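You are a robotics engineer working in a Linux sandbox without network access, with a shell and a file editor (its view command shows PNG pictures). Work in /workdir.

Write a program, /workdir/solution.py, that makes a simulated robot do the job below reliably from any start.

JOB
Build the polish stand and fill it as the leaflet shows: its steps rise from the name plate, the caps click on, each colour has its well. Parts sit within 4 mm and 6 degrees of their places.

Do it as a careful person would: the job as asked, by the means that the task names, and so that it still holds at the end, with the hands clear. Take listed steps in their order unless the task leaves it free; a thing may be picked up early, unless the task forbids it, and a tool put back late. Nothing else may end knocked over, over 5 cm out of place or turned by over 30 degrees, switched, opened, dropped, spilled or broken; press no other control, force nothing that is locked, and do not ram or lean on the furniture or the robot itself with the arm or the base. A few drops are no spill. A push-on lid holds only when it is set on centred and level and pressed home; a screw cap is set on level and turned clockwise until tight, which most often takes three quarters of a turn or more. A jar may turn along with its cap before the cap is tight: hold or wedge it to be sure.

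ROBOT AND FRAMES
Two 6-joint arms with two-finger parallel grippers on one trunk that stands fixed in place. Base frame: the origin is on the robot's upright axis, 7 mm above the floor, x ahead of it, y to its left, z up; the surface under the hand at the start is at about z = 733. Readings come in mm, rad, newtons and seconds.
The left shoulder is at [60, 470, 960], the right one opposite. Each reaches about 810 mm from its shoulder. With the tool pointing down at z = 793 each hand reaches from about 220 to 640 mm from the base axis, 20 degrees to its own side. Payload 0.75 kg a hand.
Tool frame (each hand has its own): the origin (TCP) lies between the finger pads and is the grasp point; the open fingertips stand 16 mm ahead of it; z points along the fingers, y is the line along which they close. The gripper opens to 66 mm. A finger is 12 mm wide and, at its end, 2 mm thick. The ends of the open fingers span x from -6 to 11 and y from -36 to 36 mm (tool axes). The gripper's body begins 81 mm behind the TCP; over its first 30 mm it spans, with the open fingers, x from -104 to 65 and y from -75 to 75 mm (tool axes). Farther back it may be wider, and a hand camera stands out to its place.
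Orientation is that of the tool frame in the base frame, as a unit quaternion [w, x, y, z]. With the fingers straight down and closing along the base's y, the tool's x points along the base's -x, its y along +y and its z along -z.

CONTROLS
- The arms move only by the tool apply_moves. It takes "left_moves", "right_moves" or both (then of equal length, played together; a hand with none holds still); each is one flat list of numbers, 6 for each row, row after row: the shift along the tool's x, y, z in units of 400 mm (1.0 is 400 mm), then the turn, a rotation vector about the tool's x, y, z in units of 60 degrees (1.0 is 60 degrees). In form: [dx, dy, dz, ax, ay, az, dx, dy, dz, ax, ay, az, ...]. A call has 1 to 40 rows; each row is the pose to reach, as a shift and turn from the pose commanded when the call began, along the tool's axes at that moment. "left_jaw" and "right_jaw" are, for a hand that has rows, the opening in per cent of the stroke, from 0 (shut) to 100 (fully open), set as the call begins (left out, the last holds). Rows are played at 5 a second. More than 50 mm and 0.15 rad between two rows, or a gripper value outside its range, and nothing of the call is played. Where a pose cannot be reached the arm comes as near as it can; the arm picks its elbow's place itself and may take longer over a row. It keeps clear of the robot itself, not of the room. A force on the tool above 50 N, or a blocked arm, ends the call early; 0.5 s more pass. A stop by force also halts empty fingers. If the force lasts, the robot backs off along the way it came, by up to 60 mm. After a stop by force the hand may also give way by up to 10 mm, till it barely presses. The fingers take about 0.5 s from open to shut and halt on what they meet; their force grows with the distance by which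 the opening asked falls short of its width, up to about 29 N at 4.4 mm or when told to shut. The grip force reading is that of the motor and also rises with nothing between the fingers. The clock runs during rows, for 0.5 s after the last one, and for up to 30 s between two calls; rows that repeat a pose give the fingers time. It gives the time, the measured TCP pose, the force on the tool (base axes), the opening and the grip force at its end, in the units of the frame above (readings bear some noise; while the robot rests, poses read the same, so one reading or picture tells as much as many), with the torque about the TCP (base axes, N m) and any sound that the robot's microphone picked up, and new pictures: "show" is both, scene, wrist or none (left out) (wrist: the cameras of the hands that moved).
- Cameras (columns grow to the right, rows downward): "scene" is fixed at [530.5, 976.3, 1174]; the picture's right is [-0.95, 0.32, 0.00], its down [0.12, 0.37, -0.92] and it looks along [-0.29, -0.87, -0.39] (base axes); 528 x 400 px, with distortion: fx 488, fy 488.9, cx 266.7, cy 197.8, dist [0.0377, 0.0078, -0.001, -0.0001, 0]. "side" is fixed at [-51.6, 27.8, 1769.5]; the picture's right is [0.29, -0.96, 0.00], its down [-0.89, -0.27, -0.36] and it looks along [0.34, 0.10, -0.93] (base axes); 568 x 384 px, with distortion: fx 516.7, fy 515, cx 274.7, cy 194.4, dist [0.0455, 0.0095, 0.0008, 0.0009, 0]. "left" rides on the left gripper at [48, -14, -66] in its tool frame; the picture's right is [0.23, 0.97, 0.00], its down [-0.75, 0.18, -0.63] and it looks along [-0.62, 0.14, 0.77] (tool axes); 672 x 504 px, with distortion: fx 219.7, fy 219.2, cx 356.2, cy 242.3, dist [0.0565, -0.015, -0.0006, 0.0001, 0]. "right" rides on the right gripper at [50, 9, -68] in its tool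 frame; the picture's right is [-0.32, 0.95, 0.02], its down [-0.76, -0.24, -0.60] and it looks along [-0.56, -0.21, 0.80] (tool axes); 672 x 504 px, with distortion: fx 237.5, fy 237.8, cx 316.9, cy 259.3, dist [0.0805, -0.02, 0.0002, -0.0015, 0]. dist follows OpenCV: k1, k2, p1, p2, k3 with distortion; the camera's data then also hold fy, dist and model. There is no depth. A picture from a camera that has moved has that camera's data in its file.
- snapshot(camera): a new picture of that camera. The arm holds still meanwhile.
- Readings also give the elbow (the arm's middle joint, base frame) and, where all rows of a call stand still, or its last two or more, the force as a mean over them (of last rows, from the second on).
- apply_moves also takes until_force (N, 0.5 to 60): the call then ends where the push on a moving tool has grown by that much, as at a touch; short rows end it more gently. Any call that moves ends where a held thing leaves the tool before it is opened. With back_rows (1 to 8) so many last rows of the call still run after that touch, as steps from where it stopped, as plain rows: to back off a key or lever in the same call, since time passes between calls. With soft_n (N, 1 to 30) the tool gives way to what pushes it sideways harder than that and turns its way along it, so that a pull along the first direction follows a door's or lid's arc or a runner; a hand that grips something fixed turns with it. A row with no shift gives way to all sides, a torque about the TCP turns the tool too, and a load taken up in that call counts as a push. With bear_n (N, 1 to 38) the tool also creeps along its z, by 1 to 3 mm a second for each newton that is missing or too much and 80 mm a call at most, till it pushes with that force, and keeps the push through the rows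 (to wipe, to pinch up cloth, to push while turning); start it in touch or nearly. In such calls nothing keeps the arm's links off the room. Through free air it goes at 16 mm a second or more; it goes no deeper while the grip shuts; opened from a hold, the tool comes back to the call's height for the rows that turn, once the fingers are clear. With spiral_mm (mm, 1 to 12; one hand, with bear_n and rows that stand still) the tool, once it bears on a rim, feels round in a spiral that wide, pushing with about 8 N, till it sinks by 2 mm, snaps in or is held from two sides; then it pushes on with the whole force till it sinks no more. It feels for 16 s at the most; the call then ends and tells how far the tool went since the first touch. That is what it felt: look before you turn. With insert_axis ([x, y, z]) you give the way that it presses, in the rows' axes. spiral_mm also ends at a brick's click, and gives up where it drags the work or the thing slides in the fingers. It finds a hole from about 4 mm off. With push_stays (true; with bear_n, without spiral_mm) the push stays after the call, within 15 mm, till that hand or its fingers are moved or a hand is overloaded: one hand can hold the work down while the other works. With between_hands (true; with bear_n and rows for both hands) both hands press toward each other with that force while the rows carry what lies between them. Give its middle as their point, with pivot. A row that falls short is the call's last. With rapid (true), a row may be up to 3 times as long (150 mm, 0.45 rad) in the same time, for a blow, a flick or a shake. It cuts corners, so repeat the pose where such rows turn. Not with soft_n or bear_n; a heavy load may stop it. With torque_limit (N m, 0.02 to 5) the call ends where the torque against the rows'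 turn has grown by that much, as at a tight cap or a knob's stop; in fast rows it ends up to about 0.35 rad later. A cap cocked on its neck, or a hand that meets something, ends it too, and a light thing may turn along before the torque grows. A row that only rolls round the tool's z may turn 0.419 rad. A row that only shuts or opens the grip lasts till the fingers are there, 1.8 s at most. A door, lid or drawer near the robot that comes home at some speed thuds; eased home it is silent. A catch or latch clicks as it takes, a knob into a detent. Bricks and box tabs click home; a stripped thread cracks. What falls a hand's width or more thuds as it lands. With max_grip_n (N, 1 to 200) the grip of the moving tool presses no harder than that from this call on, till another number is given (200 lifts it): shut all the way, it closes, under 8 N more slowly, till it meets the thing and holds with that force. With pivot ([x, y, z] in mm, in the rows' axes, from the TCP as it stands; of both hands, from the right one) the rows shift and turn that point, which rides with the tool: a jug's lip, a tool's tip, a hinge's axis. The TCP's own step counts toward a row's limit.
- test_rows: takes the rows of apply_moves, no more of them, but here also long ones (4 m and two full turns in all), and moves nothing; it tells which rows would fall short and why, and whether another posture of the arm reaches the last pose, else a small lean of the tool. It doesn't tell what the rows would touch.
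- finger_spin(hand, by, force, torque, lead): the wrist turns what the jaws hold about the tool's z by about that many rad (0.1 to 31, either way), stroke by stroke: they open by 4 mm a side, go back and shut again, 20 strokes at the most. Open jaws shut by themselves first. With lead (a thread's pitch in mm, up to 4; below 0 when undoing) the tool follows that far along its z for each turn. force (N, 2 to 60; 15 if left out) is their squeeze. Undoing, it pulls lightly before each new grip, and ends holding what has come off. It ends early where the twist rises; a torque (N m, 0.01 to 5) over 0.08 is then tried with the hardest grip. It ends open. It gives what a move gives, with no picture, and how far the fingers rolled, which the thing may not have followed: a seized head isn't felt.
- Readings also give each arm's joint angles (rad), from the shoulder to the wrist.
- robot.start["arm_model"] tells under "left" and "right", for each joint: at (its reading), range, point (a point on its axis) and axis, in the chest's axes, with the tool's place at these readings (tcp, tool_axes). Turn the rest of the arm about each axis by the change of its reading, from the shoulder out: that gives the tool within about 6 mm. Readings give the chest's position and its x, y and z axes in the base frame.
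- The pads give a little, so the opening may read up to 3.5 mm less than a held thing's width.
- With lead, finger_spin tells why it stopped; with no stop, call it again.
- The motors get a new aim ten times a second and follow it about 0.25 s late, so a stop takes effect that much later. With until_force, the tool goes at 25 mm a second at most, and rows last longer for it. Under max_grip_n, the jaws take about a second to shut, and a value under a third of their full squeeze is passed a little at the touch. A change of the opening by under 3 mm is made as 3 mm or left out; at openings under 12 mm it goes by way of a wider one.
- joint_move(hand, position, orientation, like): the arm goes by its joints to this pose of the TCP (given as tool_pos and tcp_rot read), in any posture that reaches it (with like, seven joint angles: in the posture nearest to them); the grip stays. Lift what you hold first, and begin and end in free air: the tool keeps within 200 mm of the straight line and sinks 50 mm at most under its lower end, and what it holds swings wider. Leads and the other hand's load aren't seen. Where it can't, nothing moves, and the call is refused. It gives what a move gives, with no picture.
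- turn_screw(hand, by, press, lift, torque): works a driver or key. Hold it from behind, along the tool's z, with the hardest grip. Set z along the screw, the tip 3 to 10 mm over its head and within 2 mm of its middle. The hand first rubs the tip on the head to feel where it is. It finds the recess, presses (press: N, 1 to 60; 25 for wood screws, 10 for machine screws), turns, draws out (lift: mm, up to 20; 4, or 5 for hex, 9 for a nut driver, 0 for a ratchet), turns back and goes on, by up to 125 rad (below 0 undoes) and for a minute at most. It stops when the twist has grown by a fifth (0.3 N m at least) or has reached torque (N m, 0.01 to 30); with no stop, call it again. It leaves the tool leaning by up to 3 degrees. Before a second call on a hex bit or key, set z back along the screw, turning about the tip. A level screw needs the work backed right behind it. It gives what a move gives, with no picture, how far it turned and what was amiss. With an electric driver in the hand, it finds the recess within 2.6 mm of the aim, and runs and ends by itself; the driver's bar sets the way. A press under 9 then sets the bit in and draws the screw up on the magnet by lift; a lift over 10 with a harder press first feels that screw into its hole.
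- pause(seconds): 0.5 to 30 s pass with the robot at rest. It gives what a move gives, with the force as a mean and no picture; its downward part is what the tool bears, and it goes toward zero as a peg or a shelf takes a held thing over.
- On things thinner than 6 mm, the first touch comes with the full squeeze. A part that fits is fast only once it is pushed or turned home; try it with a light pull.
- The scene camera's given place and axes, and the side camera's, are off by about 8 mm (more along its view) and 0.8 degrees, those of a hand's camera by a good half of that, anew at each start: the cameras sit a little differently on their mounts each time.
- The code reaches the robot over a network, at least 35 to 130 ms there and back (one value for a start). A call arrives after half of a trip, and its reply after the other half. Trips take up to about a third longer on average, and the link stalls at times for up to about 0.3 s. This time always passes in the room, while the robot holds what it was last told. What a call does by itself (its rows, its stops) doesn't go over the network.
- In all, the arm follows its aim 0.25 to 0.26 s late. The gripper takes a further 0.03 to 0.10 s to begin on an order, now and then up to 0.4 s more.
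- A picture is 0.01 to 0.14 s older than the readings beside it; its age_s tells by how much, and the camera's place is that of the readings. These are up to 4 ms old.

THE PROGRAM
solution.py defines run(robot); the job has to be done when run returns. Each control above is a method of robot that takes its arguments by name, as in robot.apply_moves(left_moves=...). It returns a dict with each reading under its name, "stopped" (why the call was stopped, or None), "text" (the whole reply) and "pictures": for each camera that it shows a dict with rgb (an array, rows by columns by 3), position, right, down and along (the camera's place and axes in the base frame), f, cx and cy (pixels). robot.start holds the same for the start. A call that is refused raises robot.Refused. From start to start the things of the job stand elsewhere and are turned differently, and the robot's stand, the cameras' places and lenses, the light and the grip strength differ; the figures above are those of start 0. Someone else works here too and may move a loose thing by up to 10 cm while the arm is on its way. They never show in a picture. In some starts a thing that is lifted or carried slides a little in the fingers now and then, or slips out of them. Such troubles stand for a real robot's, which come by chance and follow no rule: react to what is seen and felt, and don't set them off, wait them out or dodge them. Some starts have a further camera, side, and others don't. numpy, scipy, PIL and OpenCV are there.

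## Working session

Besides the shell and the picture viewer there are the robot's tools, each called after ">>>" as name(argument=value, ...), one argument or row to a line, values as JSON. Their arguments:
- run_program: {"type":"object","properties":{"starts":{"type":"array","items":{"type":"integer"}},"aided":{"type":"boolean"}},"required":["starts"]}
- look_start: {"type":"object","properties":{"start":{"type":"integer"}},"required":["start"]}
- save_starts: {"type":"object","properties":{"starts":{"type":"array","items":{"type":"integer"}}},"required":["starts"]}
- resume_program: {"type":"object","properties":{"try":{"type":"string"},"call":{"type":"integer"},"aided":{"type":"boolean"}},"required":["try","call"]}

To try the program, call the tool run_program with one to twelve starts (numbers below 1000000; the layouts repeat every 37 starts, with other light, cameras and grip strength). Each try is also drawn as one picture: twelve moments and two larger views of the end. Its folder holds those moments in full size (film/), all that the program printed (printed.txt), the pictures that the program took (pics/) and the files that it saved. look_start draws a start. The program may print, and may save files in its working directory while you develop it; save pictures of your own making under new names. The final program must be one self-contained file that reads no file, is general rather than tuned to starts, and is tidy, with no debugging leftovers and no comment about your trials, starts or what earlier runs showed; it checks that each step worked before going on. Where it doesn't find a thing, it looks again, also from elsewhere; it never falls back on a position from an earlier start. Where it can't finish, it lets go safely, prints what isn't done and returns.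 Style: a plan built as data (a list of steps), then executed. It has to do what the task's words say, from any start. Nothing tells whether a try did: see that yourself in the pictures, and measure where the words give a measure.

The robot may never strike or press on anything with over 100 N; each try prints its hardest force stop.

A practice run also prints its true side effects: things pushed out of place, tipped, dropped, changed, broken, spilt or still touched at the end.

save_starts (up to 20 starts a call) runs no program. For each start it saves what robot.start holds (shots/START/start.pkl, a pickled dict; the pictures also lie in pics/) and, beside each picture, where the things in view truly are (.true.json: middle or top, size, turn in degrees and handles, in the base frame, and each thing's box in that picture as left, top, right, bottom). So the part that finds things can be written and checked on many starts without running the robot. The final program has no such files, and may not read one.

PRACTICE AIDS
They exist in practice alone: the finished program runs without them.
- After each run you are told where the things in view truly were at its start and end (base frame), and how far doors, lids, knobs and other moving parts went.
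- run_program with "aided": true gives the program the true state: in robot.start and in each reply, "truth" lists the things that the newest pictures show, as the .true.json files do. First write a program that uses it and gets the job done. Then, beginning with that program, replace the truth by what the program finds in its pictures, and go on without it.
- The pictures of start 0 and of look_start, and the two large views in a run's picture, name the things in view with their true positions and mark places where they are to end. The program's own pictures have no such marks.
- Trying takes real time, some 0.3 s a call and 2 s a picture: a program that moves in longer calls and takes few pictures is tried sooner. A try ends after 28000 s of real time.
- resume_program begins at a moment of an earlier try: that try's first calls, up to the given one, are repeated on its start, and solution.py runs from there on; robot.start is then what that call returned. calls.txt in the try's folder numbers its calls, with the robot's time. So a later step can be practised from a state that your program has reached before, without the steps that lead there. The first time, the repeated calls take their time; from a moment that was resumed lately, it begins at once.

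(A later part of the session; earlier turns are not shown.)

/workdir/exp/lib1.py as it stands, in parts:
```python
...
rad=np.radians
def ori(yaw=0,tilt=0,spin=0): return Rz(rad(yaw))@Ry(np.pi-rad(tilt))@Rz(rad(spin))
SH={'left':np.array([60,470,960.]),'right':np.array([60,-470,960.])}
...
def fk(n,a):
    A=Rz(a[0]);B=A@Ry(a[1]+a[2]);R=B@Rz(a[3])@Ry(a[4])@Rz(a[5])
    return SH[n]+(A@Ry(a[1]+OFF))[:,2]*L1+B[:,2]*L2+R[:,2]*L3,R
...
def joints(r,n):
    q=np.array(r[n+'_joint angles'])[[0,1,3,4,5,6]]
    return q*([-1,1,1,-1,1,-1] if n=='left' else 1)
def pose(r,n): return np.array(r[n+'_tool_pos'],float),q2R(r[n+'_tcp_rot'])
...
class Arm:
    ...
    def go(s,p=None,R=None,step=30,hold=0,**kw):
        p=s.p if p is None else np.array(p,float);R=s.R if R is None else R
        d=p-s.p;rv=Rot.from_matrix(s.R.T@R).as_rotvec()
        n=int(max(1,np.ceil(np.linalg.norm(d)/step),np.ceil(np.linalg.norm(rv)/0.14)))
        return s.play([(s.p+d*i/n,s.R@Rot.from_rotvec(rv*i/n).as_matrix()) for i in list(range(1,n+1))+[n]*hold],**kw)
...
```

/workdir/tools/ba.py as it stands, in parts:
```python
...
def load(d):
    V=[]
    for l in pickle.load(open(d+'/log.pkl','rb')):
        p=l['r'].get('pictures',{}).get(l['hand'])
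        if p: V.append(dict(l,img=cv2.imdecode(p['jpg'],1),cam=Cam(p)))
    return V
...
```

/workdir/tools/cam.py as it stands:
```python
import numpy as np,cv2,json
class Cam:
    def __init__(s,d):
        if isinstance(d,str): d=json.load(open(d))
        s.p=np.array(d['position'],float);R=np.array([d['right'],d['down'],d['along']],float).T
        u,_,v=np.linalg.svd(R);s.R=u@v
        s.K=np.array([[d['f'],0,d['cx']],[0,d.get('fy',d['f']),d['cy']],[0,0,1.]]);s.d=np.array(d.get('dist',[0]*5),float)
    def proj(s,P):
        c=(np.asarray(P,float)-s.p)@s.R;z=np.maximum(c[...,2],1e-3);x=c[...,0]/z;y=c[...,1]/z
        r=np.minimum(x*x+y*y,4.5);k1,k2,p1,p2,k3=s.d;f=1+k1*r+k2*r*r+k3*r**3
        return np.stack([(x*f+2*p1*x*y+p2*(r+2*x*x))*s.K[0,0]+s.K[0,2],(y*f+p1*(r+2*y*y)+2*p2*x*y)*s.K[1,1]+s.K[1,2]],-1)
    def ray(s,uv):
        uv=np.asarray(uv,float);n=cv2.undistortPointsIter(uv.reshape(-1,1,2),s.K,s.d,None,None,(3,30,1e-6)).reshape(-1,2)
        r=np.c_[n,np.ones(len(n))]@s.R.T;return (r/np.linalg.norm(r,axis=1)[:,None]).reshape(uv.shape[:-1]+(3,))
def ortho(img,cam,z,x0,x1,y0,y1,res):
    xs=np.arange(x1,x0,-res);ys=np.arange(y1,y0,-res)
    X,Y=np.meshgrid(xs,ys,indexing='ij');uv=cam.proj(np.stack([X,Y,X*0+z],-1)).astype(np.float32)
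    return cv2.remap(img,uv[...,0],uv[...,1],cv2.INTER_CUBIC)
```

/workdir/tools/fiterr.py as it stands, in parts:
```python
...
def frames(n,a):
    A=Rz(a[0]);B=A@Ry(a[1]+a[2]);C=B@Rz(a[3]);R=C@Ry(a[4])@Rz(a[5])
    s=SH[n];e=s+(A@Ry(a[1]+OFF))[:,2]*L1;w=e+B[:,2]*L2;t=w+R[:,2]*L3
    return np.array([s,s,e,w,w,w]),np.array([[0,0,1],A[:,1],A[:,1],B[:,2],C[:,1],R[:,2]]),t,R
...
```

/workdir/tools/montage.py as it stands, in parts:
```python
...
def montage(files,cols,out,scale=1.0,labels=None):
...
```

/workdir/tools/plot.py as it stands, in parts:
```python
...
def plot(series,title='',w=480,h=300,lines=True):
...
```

View /workdir/view/a.png

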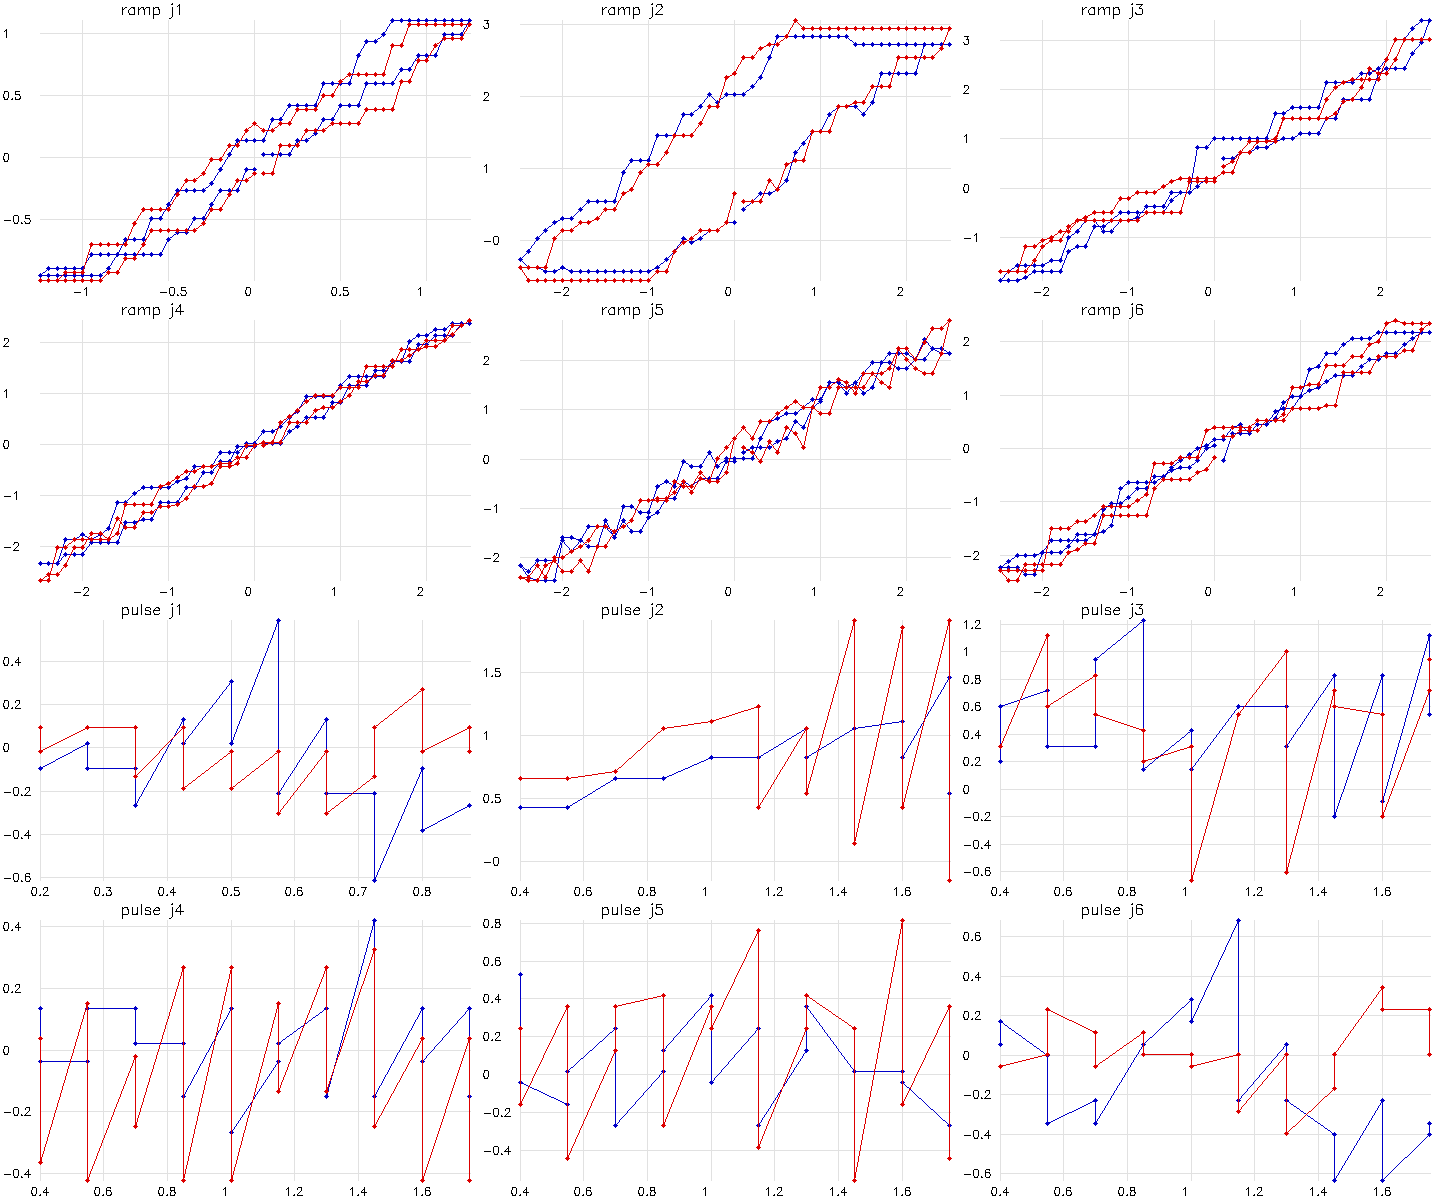

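```bash
cd /workdir; cat > tools/fr2.py <<'E'
import sys;sys.path[:0]=['tools','exp']
from fiterr import *;from plot import *;from montage import *
np.set_printoptions(precision=2,suppress=True,linewidth=170)
a0,D=pickle.load(open(sys.argv[1]+'/log.pkl','rb'))
ims=[];S={}
for n in SH:
    E=[];T=[];C=[];Q=[]
    for d in D:
        if d[0]!='ramp':continue
        r=d[3];a=joints(r,n);O,Ax,t,R=frames(n,a);F=np.array(r[n+'_force']);M=np.array(r[n+'_torque'])
        T.append(-np.einsum('ij,ij->i',Ax,np.cross((t-O)/1000,F)+M));c=a0[n]+rad(d[1][-1]);E.append(np.degrees(c-a));C.append(pose(r,n)[0]-fk(n,c)[0]);Q.append(np.degrees(a-a0[n]))
    S[n]=np.array(E),np.array(T),np.array(C),np.array(Q)
for j in range(6): ims.append(plot([(S[n][0][:,j],S[n][1][:,j]) for n in SH],f'tau vs c-q j{j+1}',lines=False))
for j in range(6): ims.append(plot([(range(100),S['left'][1][:,j]/S['left'][1][:,j].std()*.3),(range(100),S['left'][0][:,j])],f'left tau(blue), c-q(red) j{j+1}'))
montage(ims,3,'view/a.png',1,['']*12)
E=S['left'][0];print(np.corrcoef(np.diff(np.c_[E,S['right'][0]],axis=0).T))
E
python3 tools/fr2.py runs/008_start13
```

```text
[[ 1.    0.2   0.13 -0.26 -0.    0.2   0.13 -0.04  0.03  0.   -0.09  0.01]
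 [ 0.2   1.   -0.34  0.03  0.57  0.06  0.2   0.23  0.11  0.01 -0.09 -0.06]
 [ 0.13 -0.34  1.   -0.18 -0.45 -0.   -0.07 -0.04 -0.04  0.12  0.13  0.09]
 [-0.26  0.03 -0.18  1.    0.18 -0.3   0.11  0.16 -0.05 -0.08  0.17  0.05]
 [-0.    0.57 -0.45  0.18  1.    0.15  0.13  0.05  0.05 -0.03 -0.11 -0.04]
 [ 0.2   0.06 -0.   -0.3   0.15  1.    0.04 -0.1   0.08  0.08 -0.14  0.08]
 [ 0.13  0.2  -0.07  0.11  0.13  0.04  1.    0.06  0.02 -0.3  -0.06  0.29]
 [-0.04  0.23 -0.04  0.16  0.05 -0.1   0.06  1.   -0.27  0.12  0.59  0.23]
 [ 0.03  0.11 -0.04 -0.05  0.05  0.08  0.02 -0.27  1.   -0.02 -0.44 -0.04]
 [ 0.    0.01  0.12 -0.08 -0.03  0.08 -0.3   0.12 -0.02  1.    0.28 -0.09]
 [-0.09 -0.09  0.13  0.17 -0.11 -0.14 -0.06  0.59 -0.44  0.28  1.    0.15]
 [ 0.01 -0.06  0.09  0.05 -0.04  0.08  0.29  0.23 -0.04 -0.09  0.15  1.  ]]
```

View /workdir/view/a.png

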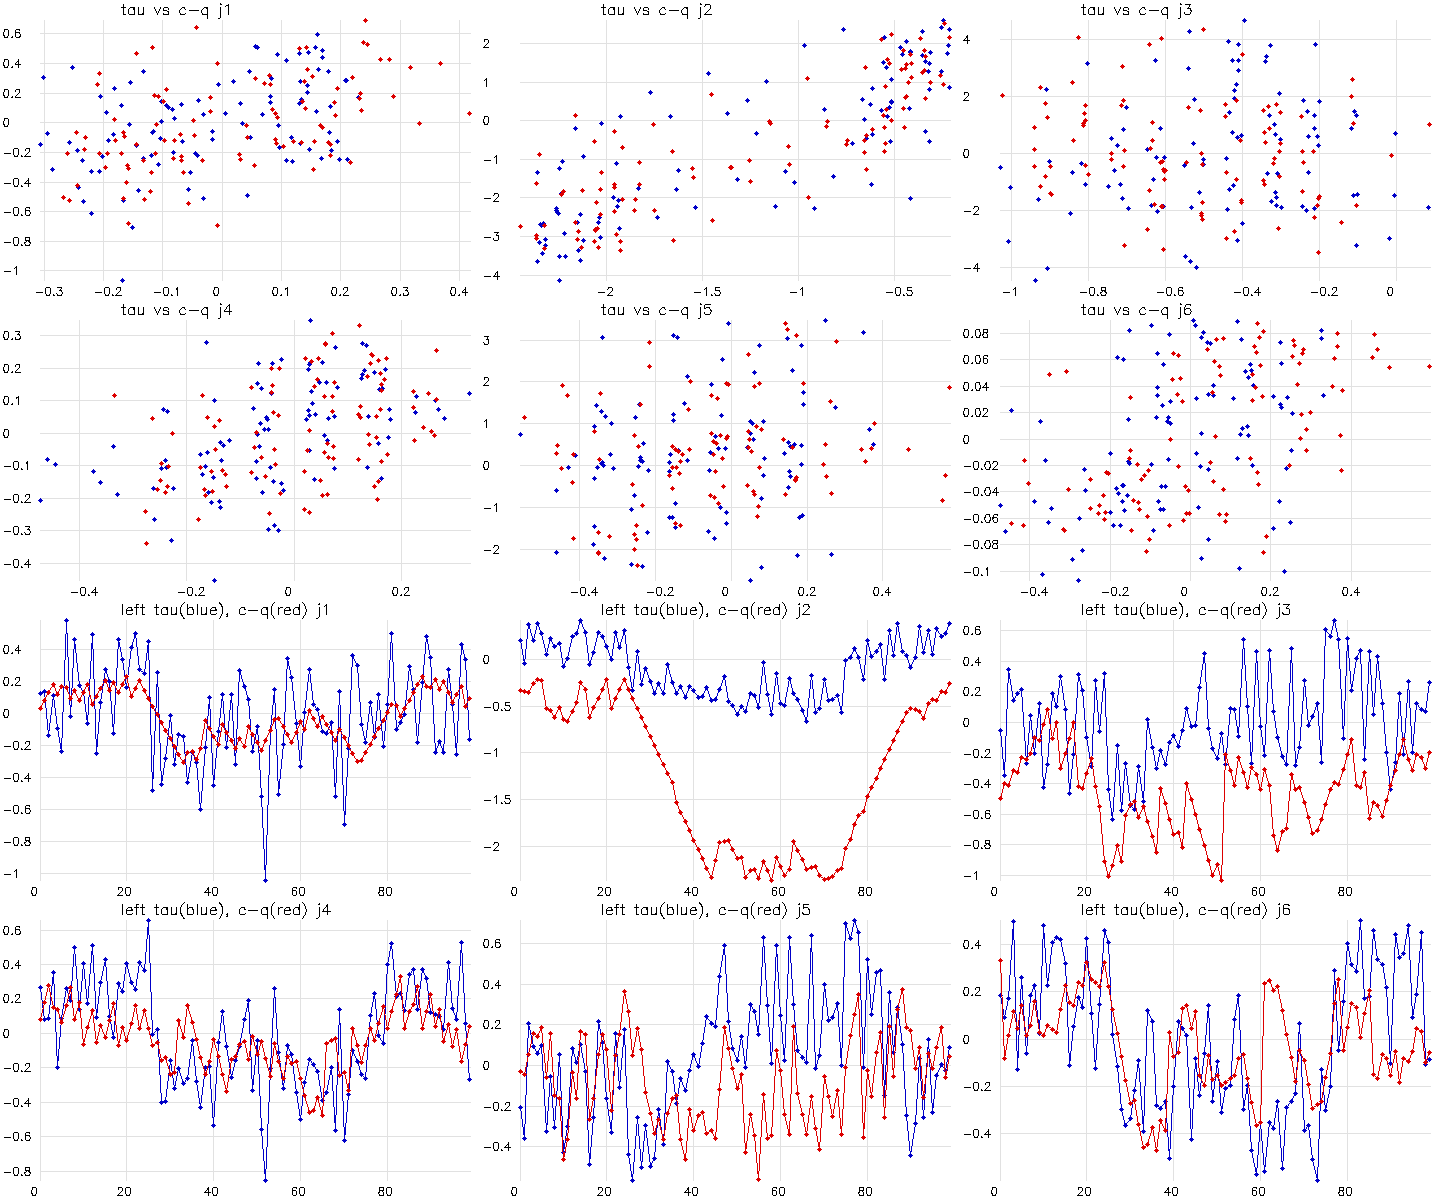

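```bash
cd /workdir; cat exp/lib1.py > solution.py; cat >> solution.py <<'E'
import os,sys
def run(robot):
    sys.stdout=open('out.txt','w')
    n='left';A=Arm(robot,n);D=[]
    def jm(p,R,tag):
        x,y,z,w=Rot.from_matrix(R).as_quat()
        r=robot.joint_move(hand=n,position=p.tolist(),orientation=[w,x,y,z],like=robot.start[n+'_joint angles']);A.p,A.R=p,R;rec(r,tag)
    def rec(r,tag): D.append((tag,A.p,A.R,r));pickle.dump(D,open('log.pkl','wb'))
    p0=np.array([520,130,900.]);R0=ori(-36,15);jm(p0,R0,'a')
    rec(A.go(p0-[0,0,20]),'a')
    for i in range(12): rec(A.go(),'zero')
    for i in range(12): rec(A.go(A.p+[0,0,.001*(-1)**i]),'tiny')
    for i in range(12): rec(A.go(A.p+[0,0,.1*(-1)**i]),'.1')
    for i in range(12): rec(A.go(A.p+[0,0,1*(-1)**i]),'1')
    for i in range(12): rec(A.go(A.p+[0,0,1*(-1)**i],hold=4),'1hold')
    for i in range(20): rec(A.go(A.p+[0,0,-1]),'down1')
    for i in range(12): rec(A.go(p0),'up');rec(A.go(p0-[0,0,30],step=5),'down30')
    for i in range(12): jm(A.p+[0,0,.1*(-1)**i],R0,'jm')
    for i in range(16): jm(A.p+[.4,0,0],R0,'jmx')
    for i in range(16): rec(A.go(A.p+[.4,0,0]),'x')
    for i in range(6): rec(robot.pause(seconds=1),'pause')
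E
cat > tools/fr3.py <<'E'
import sys;sys.path[:0]=['tools','exp']
from fiterr import *;from plot import *;from montage import *
np.set_printoptions(precision=2,suppress=True,linewidth=170)
D=pickle.load(open(sys.argv[1]+'/log.pkl','rb'));ims=[]
for tag in dict.fromkeys(d[0] for d in D):
    e=np.array([np.r_[pose(d[3],'left')[0]-d[1],np.degrees(Rot.from_matrix(pose(d[3],'left')[1]@d[2].T).as_rotvec())] for d in D if d[0]==tag])
    print(tag,e.mean(0),e.std(0))
    if tag!='a':ims.append(plot([(range(len(e)),e[:,k]) for k in range(3)],tag))
montage(ims,3,'view/a.png',1,['']*22)
E
```

```text
(no output)
```

>>> run_program(
  starts=[13],
  aided=true,
)

```text
start 13: the program ran to its end; ended at 154 s after 156 calls; force stops 0; side effects: none; picture: runs/009_start13/film.png
truly, at the start (base frame, mm): stepped side middle [492.0, 229.0, 801.0], turned -94.0 degrees; stepped side middle [489.0, 185.0, 801.0], turned 86.0 degrees; bamboo shelf middle [385.0, 260.0, 755.0], turned 83.0 degrees; gel polish bottle middle [527.0, -119.0, 781.0], turned 67.0 degrees; gel polish bottle middle [574.0, -277.0, 772.0], turned -48.0 degrees; gel polish bottle middle [473.0, -79.0, 781.0], turned 28.0 degrees; bamboo shelf middle [360.0, 65.0, 755.0], turned 77.0 degrees; gel polish bottle middle [404.0, -172.0, 781.0], turned -14.0 degrees; gel polish bottle middle [359.0, -294.0, 772.0], turned 6.0 degrees; gel polish bottle middle [565.0, -12.0, 781.0], turned -82.0 degrees; bamboo shelf middle [357.0, -136.0, 755.0], turned 81.0 degrees; gel polish bottle middle [460.0, -169.0, 781.0], turned 10.0 degrees; gel polish bottle middle [556.0, -151.0, 781.0], turned -121.0 degrees; gel polish bottle middle [428.0, -236.0, 781.0], turned -64.0 degrees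; peg cap middle [462.0, 325.0, 755.0], turned 99.0 degrees; peg cap middle [428.0, 278.0, 755.0], turned 132.0 degrees
truly, at the end (base frame, mm): stepped side middle [492.0, 229.0, 801.0], turned -94.0 degrees; stepped side middle [489.0, 185.0, 801.0], turned 86.0 degrees; bamboo shelf middle [385.0, 260.0, 755.0], turned 83.0 degrees; gel polish bottle middle [527.0, -119.0, 781.0], turned 67.0 degrees; gel polish bottle middle [574.0, -277.0, 772.0], turned -48.0 degrees; gel polish bottle middle [473.0, -79.0, 781.0], turned 28.0 degrees; bamboo shelf middle [360.0, 65.0, 755.0], turned 77.0 degrees; gel polish bottle middle [404.0, -172.0, 781.0], turned -14.0 degrees; gel polish bottle middle [359.0, -294.0, 772.0], turned 6.0 degrees; gel polish bottle middle [565.0, -12.0, 781.0], turned -82.0 degrees; bamboo shelf middle [357.0, -136.0, 755.0], turned 81.0 degrees; gel polish bottle middle [460.0, -169.0, 781.0], turned 10.0 degrees; gel polish bottle middle [556.0, -151.0, 781.0], turned -121.0 degrees; gel polish bottle middle [428.0, -236.0, 781.0], turned -64.0 degrees; peg cap middle [462.0, 325.0, 755.0], turned 99.0 degrees; peg cap middle [428.0, 278.0, 755.0], turned 132.0 degrees
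```

```bash
cd /workdir; python3 tools/fr3.py runs/009_start13
```

```text
a [-2.8   2.75 -6.65  0.76  1.06  0.33] [1.6  1.05 2.65 0.18 0.36 0.01]
zero [-1.2   1.7  -4.2   0.44  0.62  0.33] [0. 0. 0. 0. 0. 0.]
tiny [-1.2   1.7  -4.2   0.53  0.66  0.34] [0.   0.   0.   0.07 0.04 0.  ]
.1 [-1.69  1.7  -6.95  0.65  0.9   0.34] [0.03 0.   0.13 0.01 0.03 0.  ]
1 [-1.72  1.75 -7.95  0.64  0.91  0.22] [0.17 0.12 0.52 0.07 0.08 0.04]
1hold [-2.03  1.98 -8.21  0.69  0.95  0.22] [0.27 0.23 0.51 0.02 0.05 0.  ]
down1 [-1.64  1.94 -5.26  0.56  0.79  0.21] [0.45 0.34 0.74 0.1  0.13 0.02]
up [ -5.7    4.23 -27.83   1.82   2.37   0.07] [1.1  0.76 1.06 0.06 0.06 0.04]
down30 [-1.77  1.33 -5.61  0.51  0.7   0.03] [0.51 0.33 0.63 0.09 0.1  0.05]
jm [-2.    1.1  -5.45  0.48  0.59 -0.02] [0.   0.   0.05 0.   0.   0.  ]
jmx [-4.37  1.59 -8.05  0.76  0.87 -0.02] [0.86 0.32 1.2  0.13 0.14 0.  ]
x [-4.79  1.41 -8.81  0.82  0.95 -0.02] [0.38 0.71 0.18 0.05 0.02 0.03]
pause [-5.42  0.6  -9.2   0.86  0.99 -0.09] [0.04 0.   0.   0.02 0.05 0.05]
```

View /workdir/view/a.png

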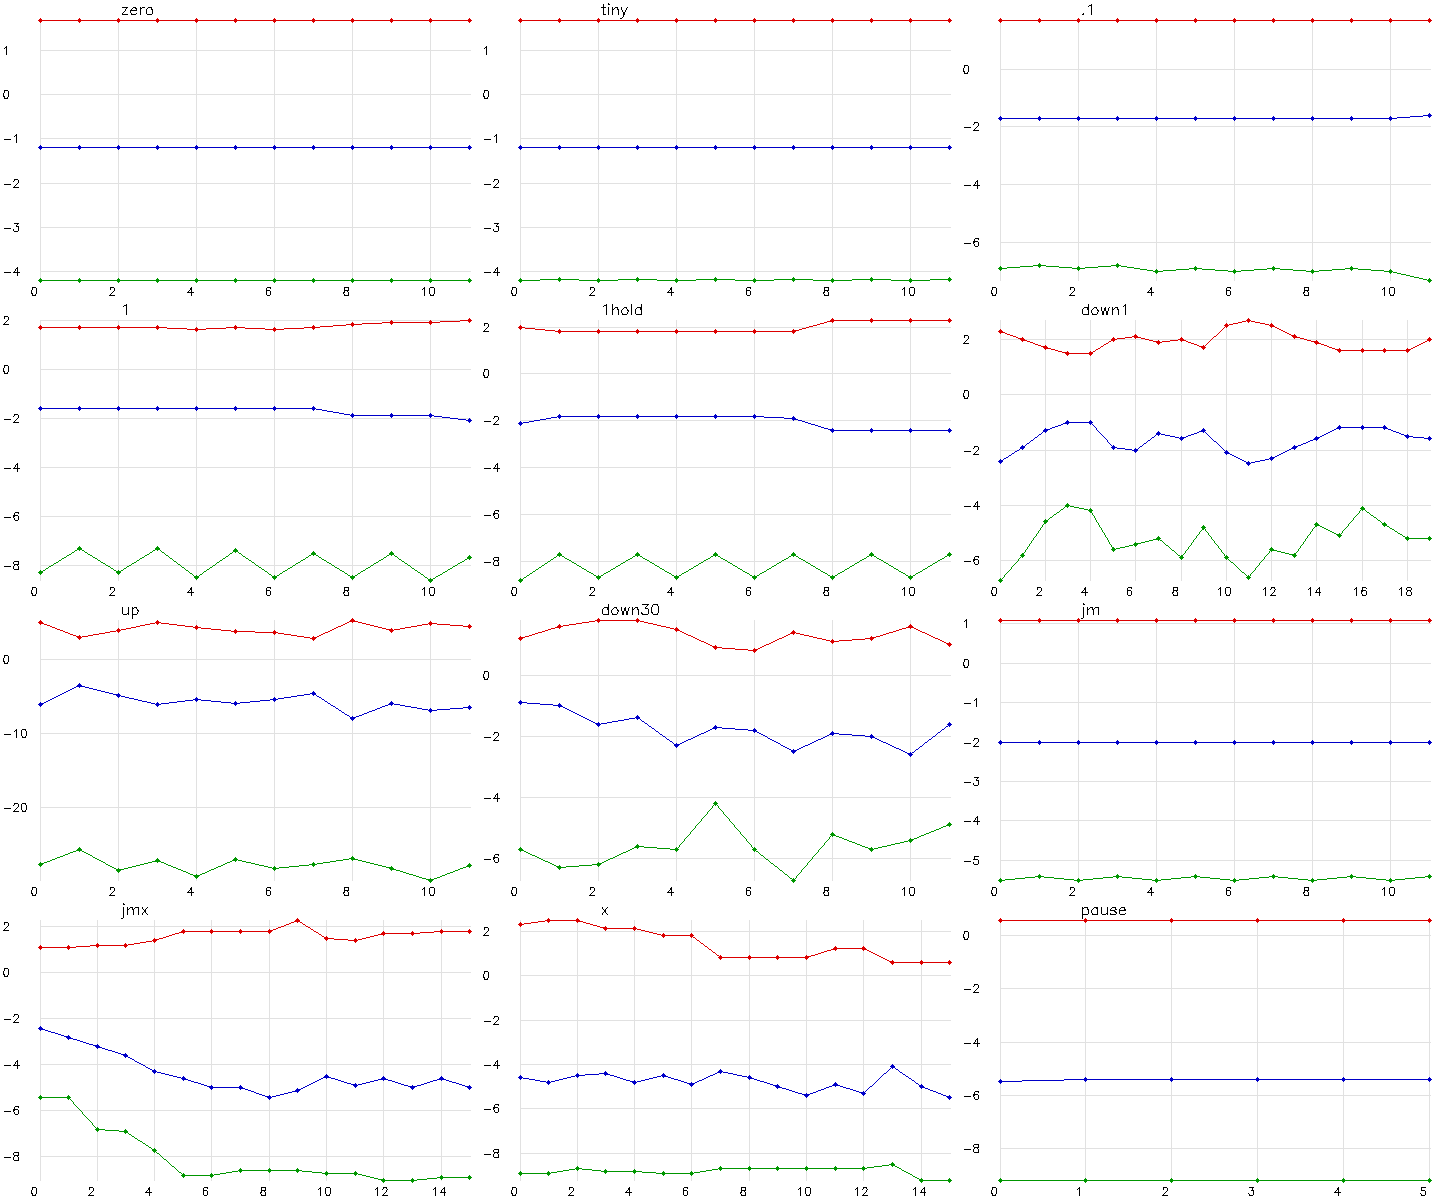

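```bash
cd /workdir
mkdir -p src; cat > src/10_geometry.py <<'E'
# ---------------------------------------------------------------- poses (4 x 4, mm)

X, Y, Z = np.eye(3)


def unit(v):
    return v / np.maximum(norm(v, axis=-1, keepdims=True), 1e-9)


def dot(a, b):
    return np.einsum("...i,...i->...", a, b)


def frame(position=(0, 0, 0), rotation=np.eye(3)):
    position, rotation = np.asarray(position, float), np.asarray(rotation, float)
    pose = np.zeros(np.broadcast_shapes(position.shape[:-1], rotation.shape[:-2]) + (4, 4))
    pose[..., :3, :3], pose[..., :3, 3], pose[..., 3, 3] = rotation, position, 1
    return pose


def turn(axis, angle):
    """Turn about the axis named "x", "y" or "z"; the angle may be an array."""
    i, j = {"x": (1, 2), "y": (2, 0), "z": (0, 1)}[axis]
    pose = np.zeros(np.shape(angle) + (4, 4)) + np.eye(4)
    pose[..., i, i] = pose[..., j, j] = np.cos(angle)
    pose[..., j, i], pose[..., i, j] = np.sin(angle), -np.sin(angle)
    return pose


def origin(pose):
    return pose[..., :3, 3]


def inverse(pose):
    back = np.swapaxes(pose[..., :3, :3], -1, -2)
    return frame(-dot(back, origin(pose)[..., None, :]), back)


def carry(pose, points):
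    """Points (n, 3) given in a pose's own axes, in the axes that the pose is given in."""
    points = np.asarray(points, float)
    if points.ndim == 1:
        return pose[..., :3, :3] @ points + origin(pose)
    return points @ np.swapaxes(pose[..., :3, :3], -1, -2) + origin(pose)[..., None, :]


def nudge(pose, step):
    """Shift by step[:3] and turn about the pose's own origin by the rotation vector step[3:]."""
    step = np.asarray(step, float)
    spin = Rotation.from_rotvec(step[..., 3:]).as_matrix()
    return frame(origin(pose) + step[..., :3], spin @ pose[..., :3, :3])


def between(first, second):
    """The step that nudges the first pose into the second."""
    spin = second[..., :3, :3] @ np.swapaxes(first[..., :3, :3], -1, -2)
    return np.concatenate([origin(second) - origin(first), Rotation.from_matrix(spin).as_rotvec()], -1)


def raised(pose, height):
    return frame(np.multiply.outer(height, Z)) @ pose


def heading(vector):
    return np.arctan2(vector[..., 1], vector[..., 0])


def angle_between(a, b):
    return np.arctan2(norm(np.cross(a, b), axis=-1), dot(a, b))


def swing(pose, source, target):
    """The pose after the least turn about its origin that takes one direction into another."""
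    axis = np.cross(source, target)
    if norm(axis) < 1e-6:
        axis = np.cross(source, [0.6, 0.64, 0.48])
    return nudge(pose, np.r_[0, 0, 0, unit(axis) * angle_between(source, target)])


def grid(*axes):
    return np.stack(np.meshgrid(*axes, indexing="ij"), -1).astype(float)


def combinations(*axes):
    return grid(*axes).reshape(-1, len(axes))
E
cat > src/20_linkage.py <<'E'
# ---------------------------------------------------------------- arm kinematics

MOVING = [0, 1, 3, 4, 5, 6]


class Linkage:
    """One arm's links. Angles: waist, shoulder, elbow, forearm roll, wrist pitch, tool roll."""

    def __init__(self, model, chest):
        points, axes = np.array(model["point"]), np.array(model["axis"])
        mirror = np.sign(axes[0, 2])
        self.signs = np.array([mirror, 1, 1, mirror, 1, mirror])
        self.shoulder = points[1] + chest
        upper = points[3] - points[1]
        self.upper, self.fore = norm(upper), norm(points[5] - points[3])
        self.hand = norm(model["tcp"] - points[5])
        self.crook = np.arctan2(np.cross(Z, upper) @ axes[1], upper[2]) - model["at"][1]
        self.low, self.high = np.array(model["range"])[MOVING].T
        self.low[[2, 4]] = self.crook + 0.1, 0.15

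    def links(self, angles):
        """The pose of the link behind each joint."""
        a = np.moveaxis(angles, -1, 0)
        waist = frame(self.shoulder) @ turn("z", a[0])
        upper = waist @ turn("y", a[1] + self.crook)
        fore = upper @ frame(self.upper * Z) @ turn("y", a[2] - self.crook)
        rolled = fore @ frame(self.fore * Z) @ turn("z", a[3])
        wrist = rolled @ turn("y", a[4])
        return waist, upper, fore, rolled, wrist, wrist @ frame(self.hand * Z) @ turn("z", a[5])

    def tool(self, angles):
        return self.links(angles)[-1]

    def rates(self, angles, point):
        """Shift of a point on the hand and turn of the hand for each joint's radian (6 x 6)."""
        links = self.links(angles)
        axes = np.array([link[:3, k] for link, k in zip(links, (2, 1, 1, 2, 1, 2))])
        return np.c_[np.cross(axes, point - origin(np.array(links))), axes].T

    def angles(self, pose):
        """Joint angles for tool poses; out of reach they are those of the outstretched arm."""
        wrist = origin(pose) - self.hand * pose[..., :3, 2] - self.shoulder
        cosine = (dot(wrist, wrist) - self.upper ** 2 - self.fore ** 2) / (2 * self.upper * self.fore)
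        bend = np.arccos(np.clip(cosine, -1, 1))
        waist = heading(wrist)
        lean = (np.arctan2(norm(wrist[..., :2], axis=-1), wrist[..., 2])
                - np.arctan2(self.fore * np.sin(bend), self.upper + self.fore * np.cos(bend)))
        m = turn("y", -lean - bend) @ turn("z", -waist) @ pose
        return np.stack([waist, lean - self.crook, bend + self.crook,
                         np.arctan2(m[..., 1, 2], m[..., 0, 2]),
                         np.arccos(np.clip(m[..., 2, 2], -1, 1)),
                         np.arctan2(m[..., 2, 1], -m[..., 2, 0])], -1)

    def slack(self, angles):
        """How far the tightest joint is from its limit (rad); below zero it is past it."""
        return np.minimum(angles - self.low, self.high - angles).min(-1)
E
cat > src/30_views.py <<'E'
# ---------------------------------------------------------------- pictures and self-calibration

# Expected size of an arm's unknown errors: six joint offsets, six joint gains and the shift
# and turn of its camera on the bracket.
ERROR_SIZE = np.r_[np.radians([0.7, 0.7, 0.7, 3, 1.2, 1.5]), [0.003] + [0.006] * 4 + [0.001],
                   [4.0] * 3, [0.007] * 3]
MID_POSTURE = np.array([0, 0.5, 1.2, 0, 1.4, 0])
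VIEW_SLACK = np.array([0.35] * 3 + [0.0009] * 3)


class View:
    """A hand camera's picture, with the readings that went with it."""

    def __init__(self, arm, picture):
        self.arm, self.angles, self.opening = arm, arm.angles, arm.opening
        self.rgb = np.ascontiguousarray(picture["rgb"], np.uint8)
        axes = np.array([picture["right"], picture["down"], picture["along"]]).T
        self.read = frame(picture["position"], Rotation.from_matrix(axes).as_matrix())
        self.read_tool = arm.read
        self.focal = np.array([picture["f"], picture.get("fy", picture["f"])])
        self.centre = np.array([picture["cx"], picture["cy"]])
        self.lens = np.array(picture.get("dist", np.zeros(5)), float)
        self.extra = np.zeros(6)
        self.locate()

    def locate(self):
        """Work out the true poses of camera and tool from the arm's present calibration."""
        correction = self.arm.correction(self.angles)
        self.tool = correction @ self.read_tool
        self.mounted = correction @ self.read @ nudge(np.eye(4), self.arm.errors[12:])
        self.pose = nudge(self.mounted, self.extra)
        self.eye = origin(self.pose)

    def project(self, points):
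        """Pixels of points; those behind or far beside the camera land outside the picture."""
        local = (points - self.eye) @ self.pose[:3, :3]
        depth = np.maximum(local[..., 2], 1e-3)
        x, y = local[..., 0] / depth, local[..., 1] / depth
        shrink = np.minimum(1, 6 / np.maximum(np.hypot(x, y), 1))
        x, y = x * shrink, y * shrink
        r = np.minimum(x * x + y * y, LENS_LIMIT)
        k1, k2, p1, p2, k3 = self.lens
        radial = 1 + r * (k1 + r * (k2 + r * k3))
        bent = np.stack([x * radial + 2 * p1 * x * y + p2 * (r + 2 * x * x),
                         y * radial + p1 * (r + 2 * y * y) + 2 * p2 * x * y], -1)
        return bent * self.focal + self.centre

    def bearings(self, pixels):
        """Unit directions of pixels in the camera's axes."""
        flat = ((np.asarray(pixels, float) - self.centre) / self.focal).reshape(-1, 1, 2)
        flat = cv2.undistortPointsIter(flat, np.eye(3), self.lens, None, None, (3, 20, 1e-6))[:, 0]
        return unit(np.c_[flat, np.ones(len(flat))])

    def rays(self, pixels):
        return self.bearings(pixels) @ self.pose[:3, :3].T

    def find_features(self):
        sift = cv2.SIFT_create(contrastThreshold=0.015)
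        keys, codes = sift.detectAndCompute(cv2.cvtColor(self.rgb, cv2.COLOR_RGB2GRAY), self.feature_mask())
        if len(keys) < 10:
            return False
        best = np.argsort([-key.response for key in keys])[:900]
        self.spots = self.bearings([np.subtract(keys[k].pt, SIFT_SHIFT) for k in best])
        self.codes = codes[best].astype(np.uint8)
        return True


def root_codes(view):
    codes = view.codes.astype(np.float32)
    return np.sqrt(codes / np.maximum(codes.sum(1, keepdims=True), 1))


class Calibration:
    """Finds the arms' errors from features that several of their pictures share."""

    def __init__(self, arms):
        self.arms, self.views = arms, []
        self.pairs, self.spots = np.zeros((0, 2), int), np.zeros((0, 2, 3))

    def add(self, view, partners=None):
        if not view.find_features():
            return
        codes, rows = root_codes(view), np.arange(len(view.spots))
        for index in range(len(self.views)) if partners is None else partners:
            other = self.views[index]
            likeness = codes @ root_codes(other).T
            mate = likeness.argmax(1)
            best = likeness[rows, mate]
            mutual = likeness.max(0)[mate] == best
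            likeness[rows, mate] = 0
            doubt = (1 - best) / np.maximum(1 - likeness.max(1), 1e-6)
            good = np.flatnonzero(mutual & (doubt < 0.55))
            if len(good) >= 8:
                good = good[np.linspace(0, len(good) - 1, min(len(good), 50)).astype(int)]
                self.pairs = np.r_[self.pairs, [[len(self.views), index]] * len(good)]
                self.spots = np.r_[self.spots, np.stack([view.spots[good], other.spots[mate[good]]], 1)]
        self.views.append(view)

    def misses(self):
        """By what angle the two rays of each match miss, and how that changes with both poses."""
        poses = np.array([view.pose for view in self.views])[self.pairs]
        a, b = np.moveaxis(dot(poses[..., :3, :3], self.spots[..., None, :]), 1, 0)
        span = origin(poses[:, 1]) - origin(poses[:, 0])
        turn_a, turn_b = np.cross(a, np.cross(b, span)), np.cross(b, np.cross(span, a))
        size = np.sqrt(dot(turn_a, turn_a) + dot(turn_b, turn_b)) + 5
        normal = np.cross(a, b)
        shift = normal - unit(span) * dot(normal, unit(span))[:, None]
        return dot(span, normal) / size, np.c_[-shift, turn_a, shift, turn_b] / size[:, None]

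    def sensitivity(self):
        """How every view's pose changes with the arms' errors."""
        table = np.zeros((len(self.views), 6, len(self.arms), len(ERROR_SIZE)))
        for block, view in zip(table, self.views):
            joints = view.arm.linkage.rates(view.arm.true_angles(view.angles), view.eye)
            block[:, self.arms.index(view.arm)] = np.c_[
                joints, joints * (view.angles - MID_POSTURE), np.kron(np.eye(2), view.pose[:3, :3])]
        return table.reshape(6 * len(self.views), -1)

    def solve(self, gates):
        """Robust Gauss-Newton steps, one for each gate; gives the number of matches that agree."""
        count = len(self.views)
        columns = (self.pairs[:, :, None] * 6 + np.arange(6)).ravel()
        prior = np.r_[np.tile(ERROR_SIZE, len(self.arms)), np.tile(VIEW_SLACK, count)] ** -2
        for gate in gates:
            miss, slope = self.misses()
            weight = 1 / (1 + (miss / gate) ** 2) / max(gate, 0.002)
            rows = csr_matrix(((slope * weight[:, None]).ravel(), columns, np.arange(len(miss) + 1) * 12),
                              (len(miss), 6 * count))
            curve, pull = (rows.T @ rows).toarray(), rows.T @ (miss * weight)
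            link = self.sensitivity()
            mixed = link.T @ curve
            now = np.concatenate([arm.errors for arm in self.arms] + [view.extra for view in self.views])
            now = now - np.linalg.solve(np.block([[mixed @ link, mixed], [mixed.T, curve]]) + np.diag(prior),
                                        np.r_[link.T @ pull, pull] + prior * now)
            for arm, errors in zip(self.arms, now[:-6 * count].reshape(len(self.arms), -1)):
                arm.errors = errors
            for view, extra in zip(self.views, now[-6 * count:].reshape(-1, 6)):
                view.extra = extra
                view.locate()
        return int(np.sum(abs(self.misses()[0]) < 0.002))
E
cat > tools/testcal.py <<'E'
import os;os.environ['OMP_NUM_THREADS']=os.environ['OPENBLAS_NUM_THREADS']='1'
import numpy as np,cv2,pickle,sys,time
from numpy.linalg import norm
from scipy.spatial.transform import Rotation
from scipy.sparse import csr_matrix
sys.path[:0]=['tools','exp']
np.set_printoptions(precision=2,suppress=True,linewidth=170)
LENS_LIMIT=3.0
for f in('10_geometry','20_linkage','30_views'):exec(open(f'src/{f}.py').read())
class Arm:
    def __init__(s,n,st): s.name=n;s.linkage=Linkage(st['arm_model'][n],np.array(st['chest position']));s.errors=np.zeros(18)
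    def note(s,r):
        n=s.name;s.angles=np.array(r[n+'_joint angles'])[MOVING]*s.linkage.signs;s.opening=r[n+'_opening'];s.read=frame(r[n+'_tool_pos'],Rotation.from_quat(np.roll(r[n+'_tcp_rot'],-1)).as_matrix())
    def true_angles(s,a):return a+s.errors[:6]+s.errors[6:12]*(a-MID_POSTURE)
    def correction(s,a):return s.linkage.tool(s.true_angles(a))@inverse(s.linkage.tool(a))
View.feature_mask=lambda v:v.arm.mask
if __name__=='__main__':
  for s in(1,4,13):
   for SIFT_SHIFT in(-.25,.25,.75):
    st=pickle.load(open(f'shots/{s}/start.pkl','rb'));A={n:Arm(n,st) for n in('left','right')};V=[]
    for l in pickle.load(open(f'runs/005_start{s}/log.pkl','rb')):
        p=l['r'].get('pictures',{}).get(l['hand'])
        if p and l['tag']=='cal':
            p['rgb']=cv2.imdecode(p['jpg'],1)[...,::-1];A[l['hand']].note(l['r']);V.append(View(A[l['hand']],p))
    for a in A.values():
        a.mask=cv2.erode((np.percentile([v.rgb.max(2) for v in V if v.arm is a],80,axis=0)>110).astype(np.uint8),np.ones((13,13)))
    res=[]
    for sub in(V,V[::2],V[1::2]):
        for a in A.values():a.errors=np.zeros(18)
        for v in V:v.extra=np.zeros(6);v.locate()
        t=time.time();C=Calibration(list(A.values()))
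        for v in sub:C.add(v)
        t1=time.time();n=C.solve([.08,.04,.02,.01,.005,.003,.002,.002,.002])
        for v in V:v.locate()
        res.append(np.array([v.mounted for v in V]))
        d=between(res[0],res[-1])
        print(s,SIFT_SHIFT,n,len(C.pairs),'med %.5f'%np.median(abs(C.misses()[0])),'%.1f %.1f'%(t1-t,time.time()-t1),'extra',np.std([v.extra for v in sub],0)*[1,1,1,57,57,57],'diff',d.std(0)*[1,1,1,57,57,57])
        if SIFT_SHIFT!=.25:break
    print('  fk-read',np.std([between(v.arm.linkage.tool(v.angles),v.read_tool) for v in V],0),[v.lens for v in(V[0],V[-1])])
E
python3 tools/testcal.py
```

```text
1 -0.25 11836 24432 med 0.00229 6.1 0.3 extra [0.13 0.13 0.11 0.02 0.02 0.01] diff [0. 0. 0. 0. 0. 0.]
  fk-read [0.26 0.23 0.33 0.   0.   0.  ] [array([ 0.08, -0.02, -0.  ,  0.  ,  0.  ]), array([ 0.05,  0.  ,  0.  , -0.  ,  0.  ])]
1 0.25 11844 24432 med 0.00229 5.8 0.3 extra [0.14 0.16 0.13 0.02 0.02 0.02] diff [0. 0. 0. 0. 0. 0.]
1 0.25 2890 5907 med 0.00221 2.3 0.1 extra [0.11 0.12 0.09 0.02 0.02 0.02] diff [0.22 0.24 0.16 0.03 0.02 0.02]
1 0.25 2709 5790 med 0.00267 2.3 0.1 extra [0.11 0.11 0.1  0.02 0.01 0.01] diff [0.28 0.21 0.15 0.03 0.03 0.01]
  fk-read [0.26 0.23 0.33 0.   0.   0.  ] [array([ 0.08, -0.02, -0.  ,  0.  ,  0.  ]), array([ 0.05,  0.  ,  0.  , -0.  ,  0.  ])]
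1 0.75 11779 24432 med 0.00233 5.4 0.3 extra [0.16 0.19 0.16 0.02 0.02 0.02] diff [0. 0. 0. 0. 0. 0.]
  fk-read [0.26 0.23 0.33 0.   0.   0.  ] [array([ 0.08, -0.02, -0.  ,  0.  ,  0.  ]), array([ 0.05,  0.  ,  0.  , -0.  ,  0.  ])]
4 -0.25 11790 23411 med 0.00194 5.9 0.3 extra [0.28 0.21 0.14 0.03 0.03 0.04] diff [0. 0. 0. 0. 0. 0.]
  fk-read [0.25 0.28 0.34 0.   0.   0.  ] [array([ 0.02,  0.  , -0.  ,  0.  ,  0.  ]), array([ 0.04,  0.  , -0.  , -0.  ,  0.  ])]
4 0.25 11806 23411 med 0.00193 5.8 0.3 extra [0.28 0.21 0.14 0.03 0.04 0.04] diff [0. 0. 0. 0. 0. 0.]
4 0.25 2648 5293 med 0.00200 2.4 0.1 extra [0.24 0.16 0.1  0.03 0.03 0.03] diff [0.29 0.26 0.17 0.05 0.04 0.03]
4 0.25 2911 5854 med 0.00204 2.4 0.1 extra [0.19 0.15 0.15 0.03 0.03 0.02] diff [0.27 0.34 0.17 0.06 0.05 0.04]
  fk-read [0.25 0.28 0.34 0.   0.   0.  ] [array([ 0.02,  0.  , -0.  ,  0.  ,  0.  ]), array([ 0.04,  0.  , -0.  , -0.  ,  0.  ])]
4 0.75 11789 23411 med 0.00194 5.9 0.3 extra [0.29 0.22 0.16 0.03 0.04 0.04] diff [0. 0. 0. 0. 0. 0.]
  fk-read [0.25 0.28 0.34 0.   0.   0.  ] [array([ 0.02,  0.  , -0.  ,  0.  ,  0.  ]), array([ 0.04,  0.  , -0.  , -0.  ,  0.  ])]
13 -0.25 14589 31612 med 0.00298 6.5 0.3 extra [0.22 0.2  0.17 0.03 0.03 0.03] diff [0. 0. 0. 0. 0. 0.]
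  fk-read [0.23 0.3  0.31 0.   0.   0.  ] [array([ 0.01, -0.  ,  0.  , -0.  ,  0.  ]), array([ 0.03, -0.01,  0.  , -0.  ,  0.  ])]
13 0.25 14579 31612 med 0.00295 6.4 0.3 extra [0.22 0.2  0.17 0.03 0.03 0.03] diff [0. 0. 0. 0. 0. 0.]
13 0.25 3180 7179 med 0.00384 2.4 0.1 extra [0.18 0.12 0.11 0.02 0.02 0.02] diff [0.39 0.2  0.16 0.03 0.03 0.03]
13 0.25 3656 8135 med 0.00351 2.4 0.1 extra [0.15 0.15 0.11 0.02 0.02 0.02] diff [0.19 0.26 0.13 0.04 0.05 0.05]
  fk-read [0.23 0.3  0.31 0.   0.   0.  ] [array([ 0.01, -0.  ,  0.  , -0.  ,  0.  ]), array([ 0.03, -0.01,  0.  , -0.  ,  0.  ])]
13 0.75 14531 31612 med 0.00297 5.9 0.3 extra [0.23 0.21 0.19 0.03 0.03 0.03] diff [0. 0. 0. 0. 0. 0.]
  fk-read [0.23 0.3  0.31 0.   0.   0.  ] [array([ 0.01, -0.  ,  0.  , -0.  ,  0.  ]), array([ 0.03, -0.01,  0.  , -0.  ,  0.  ])]
```

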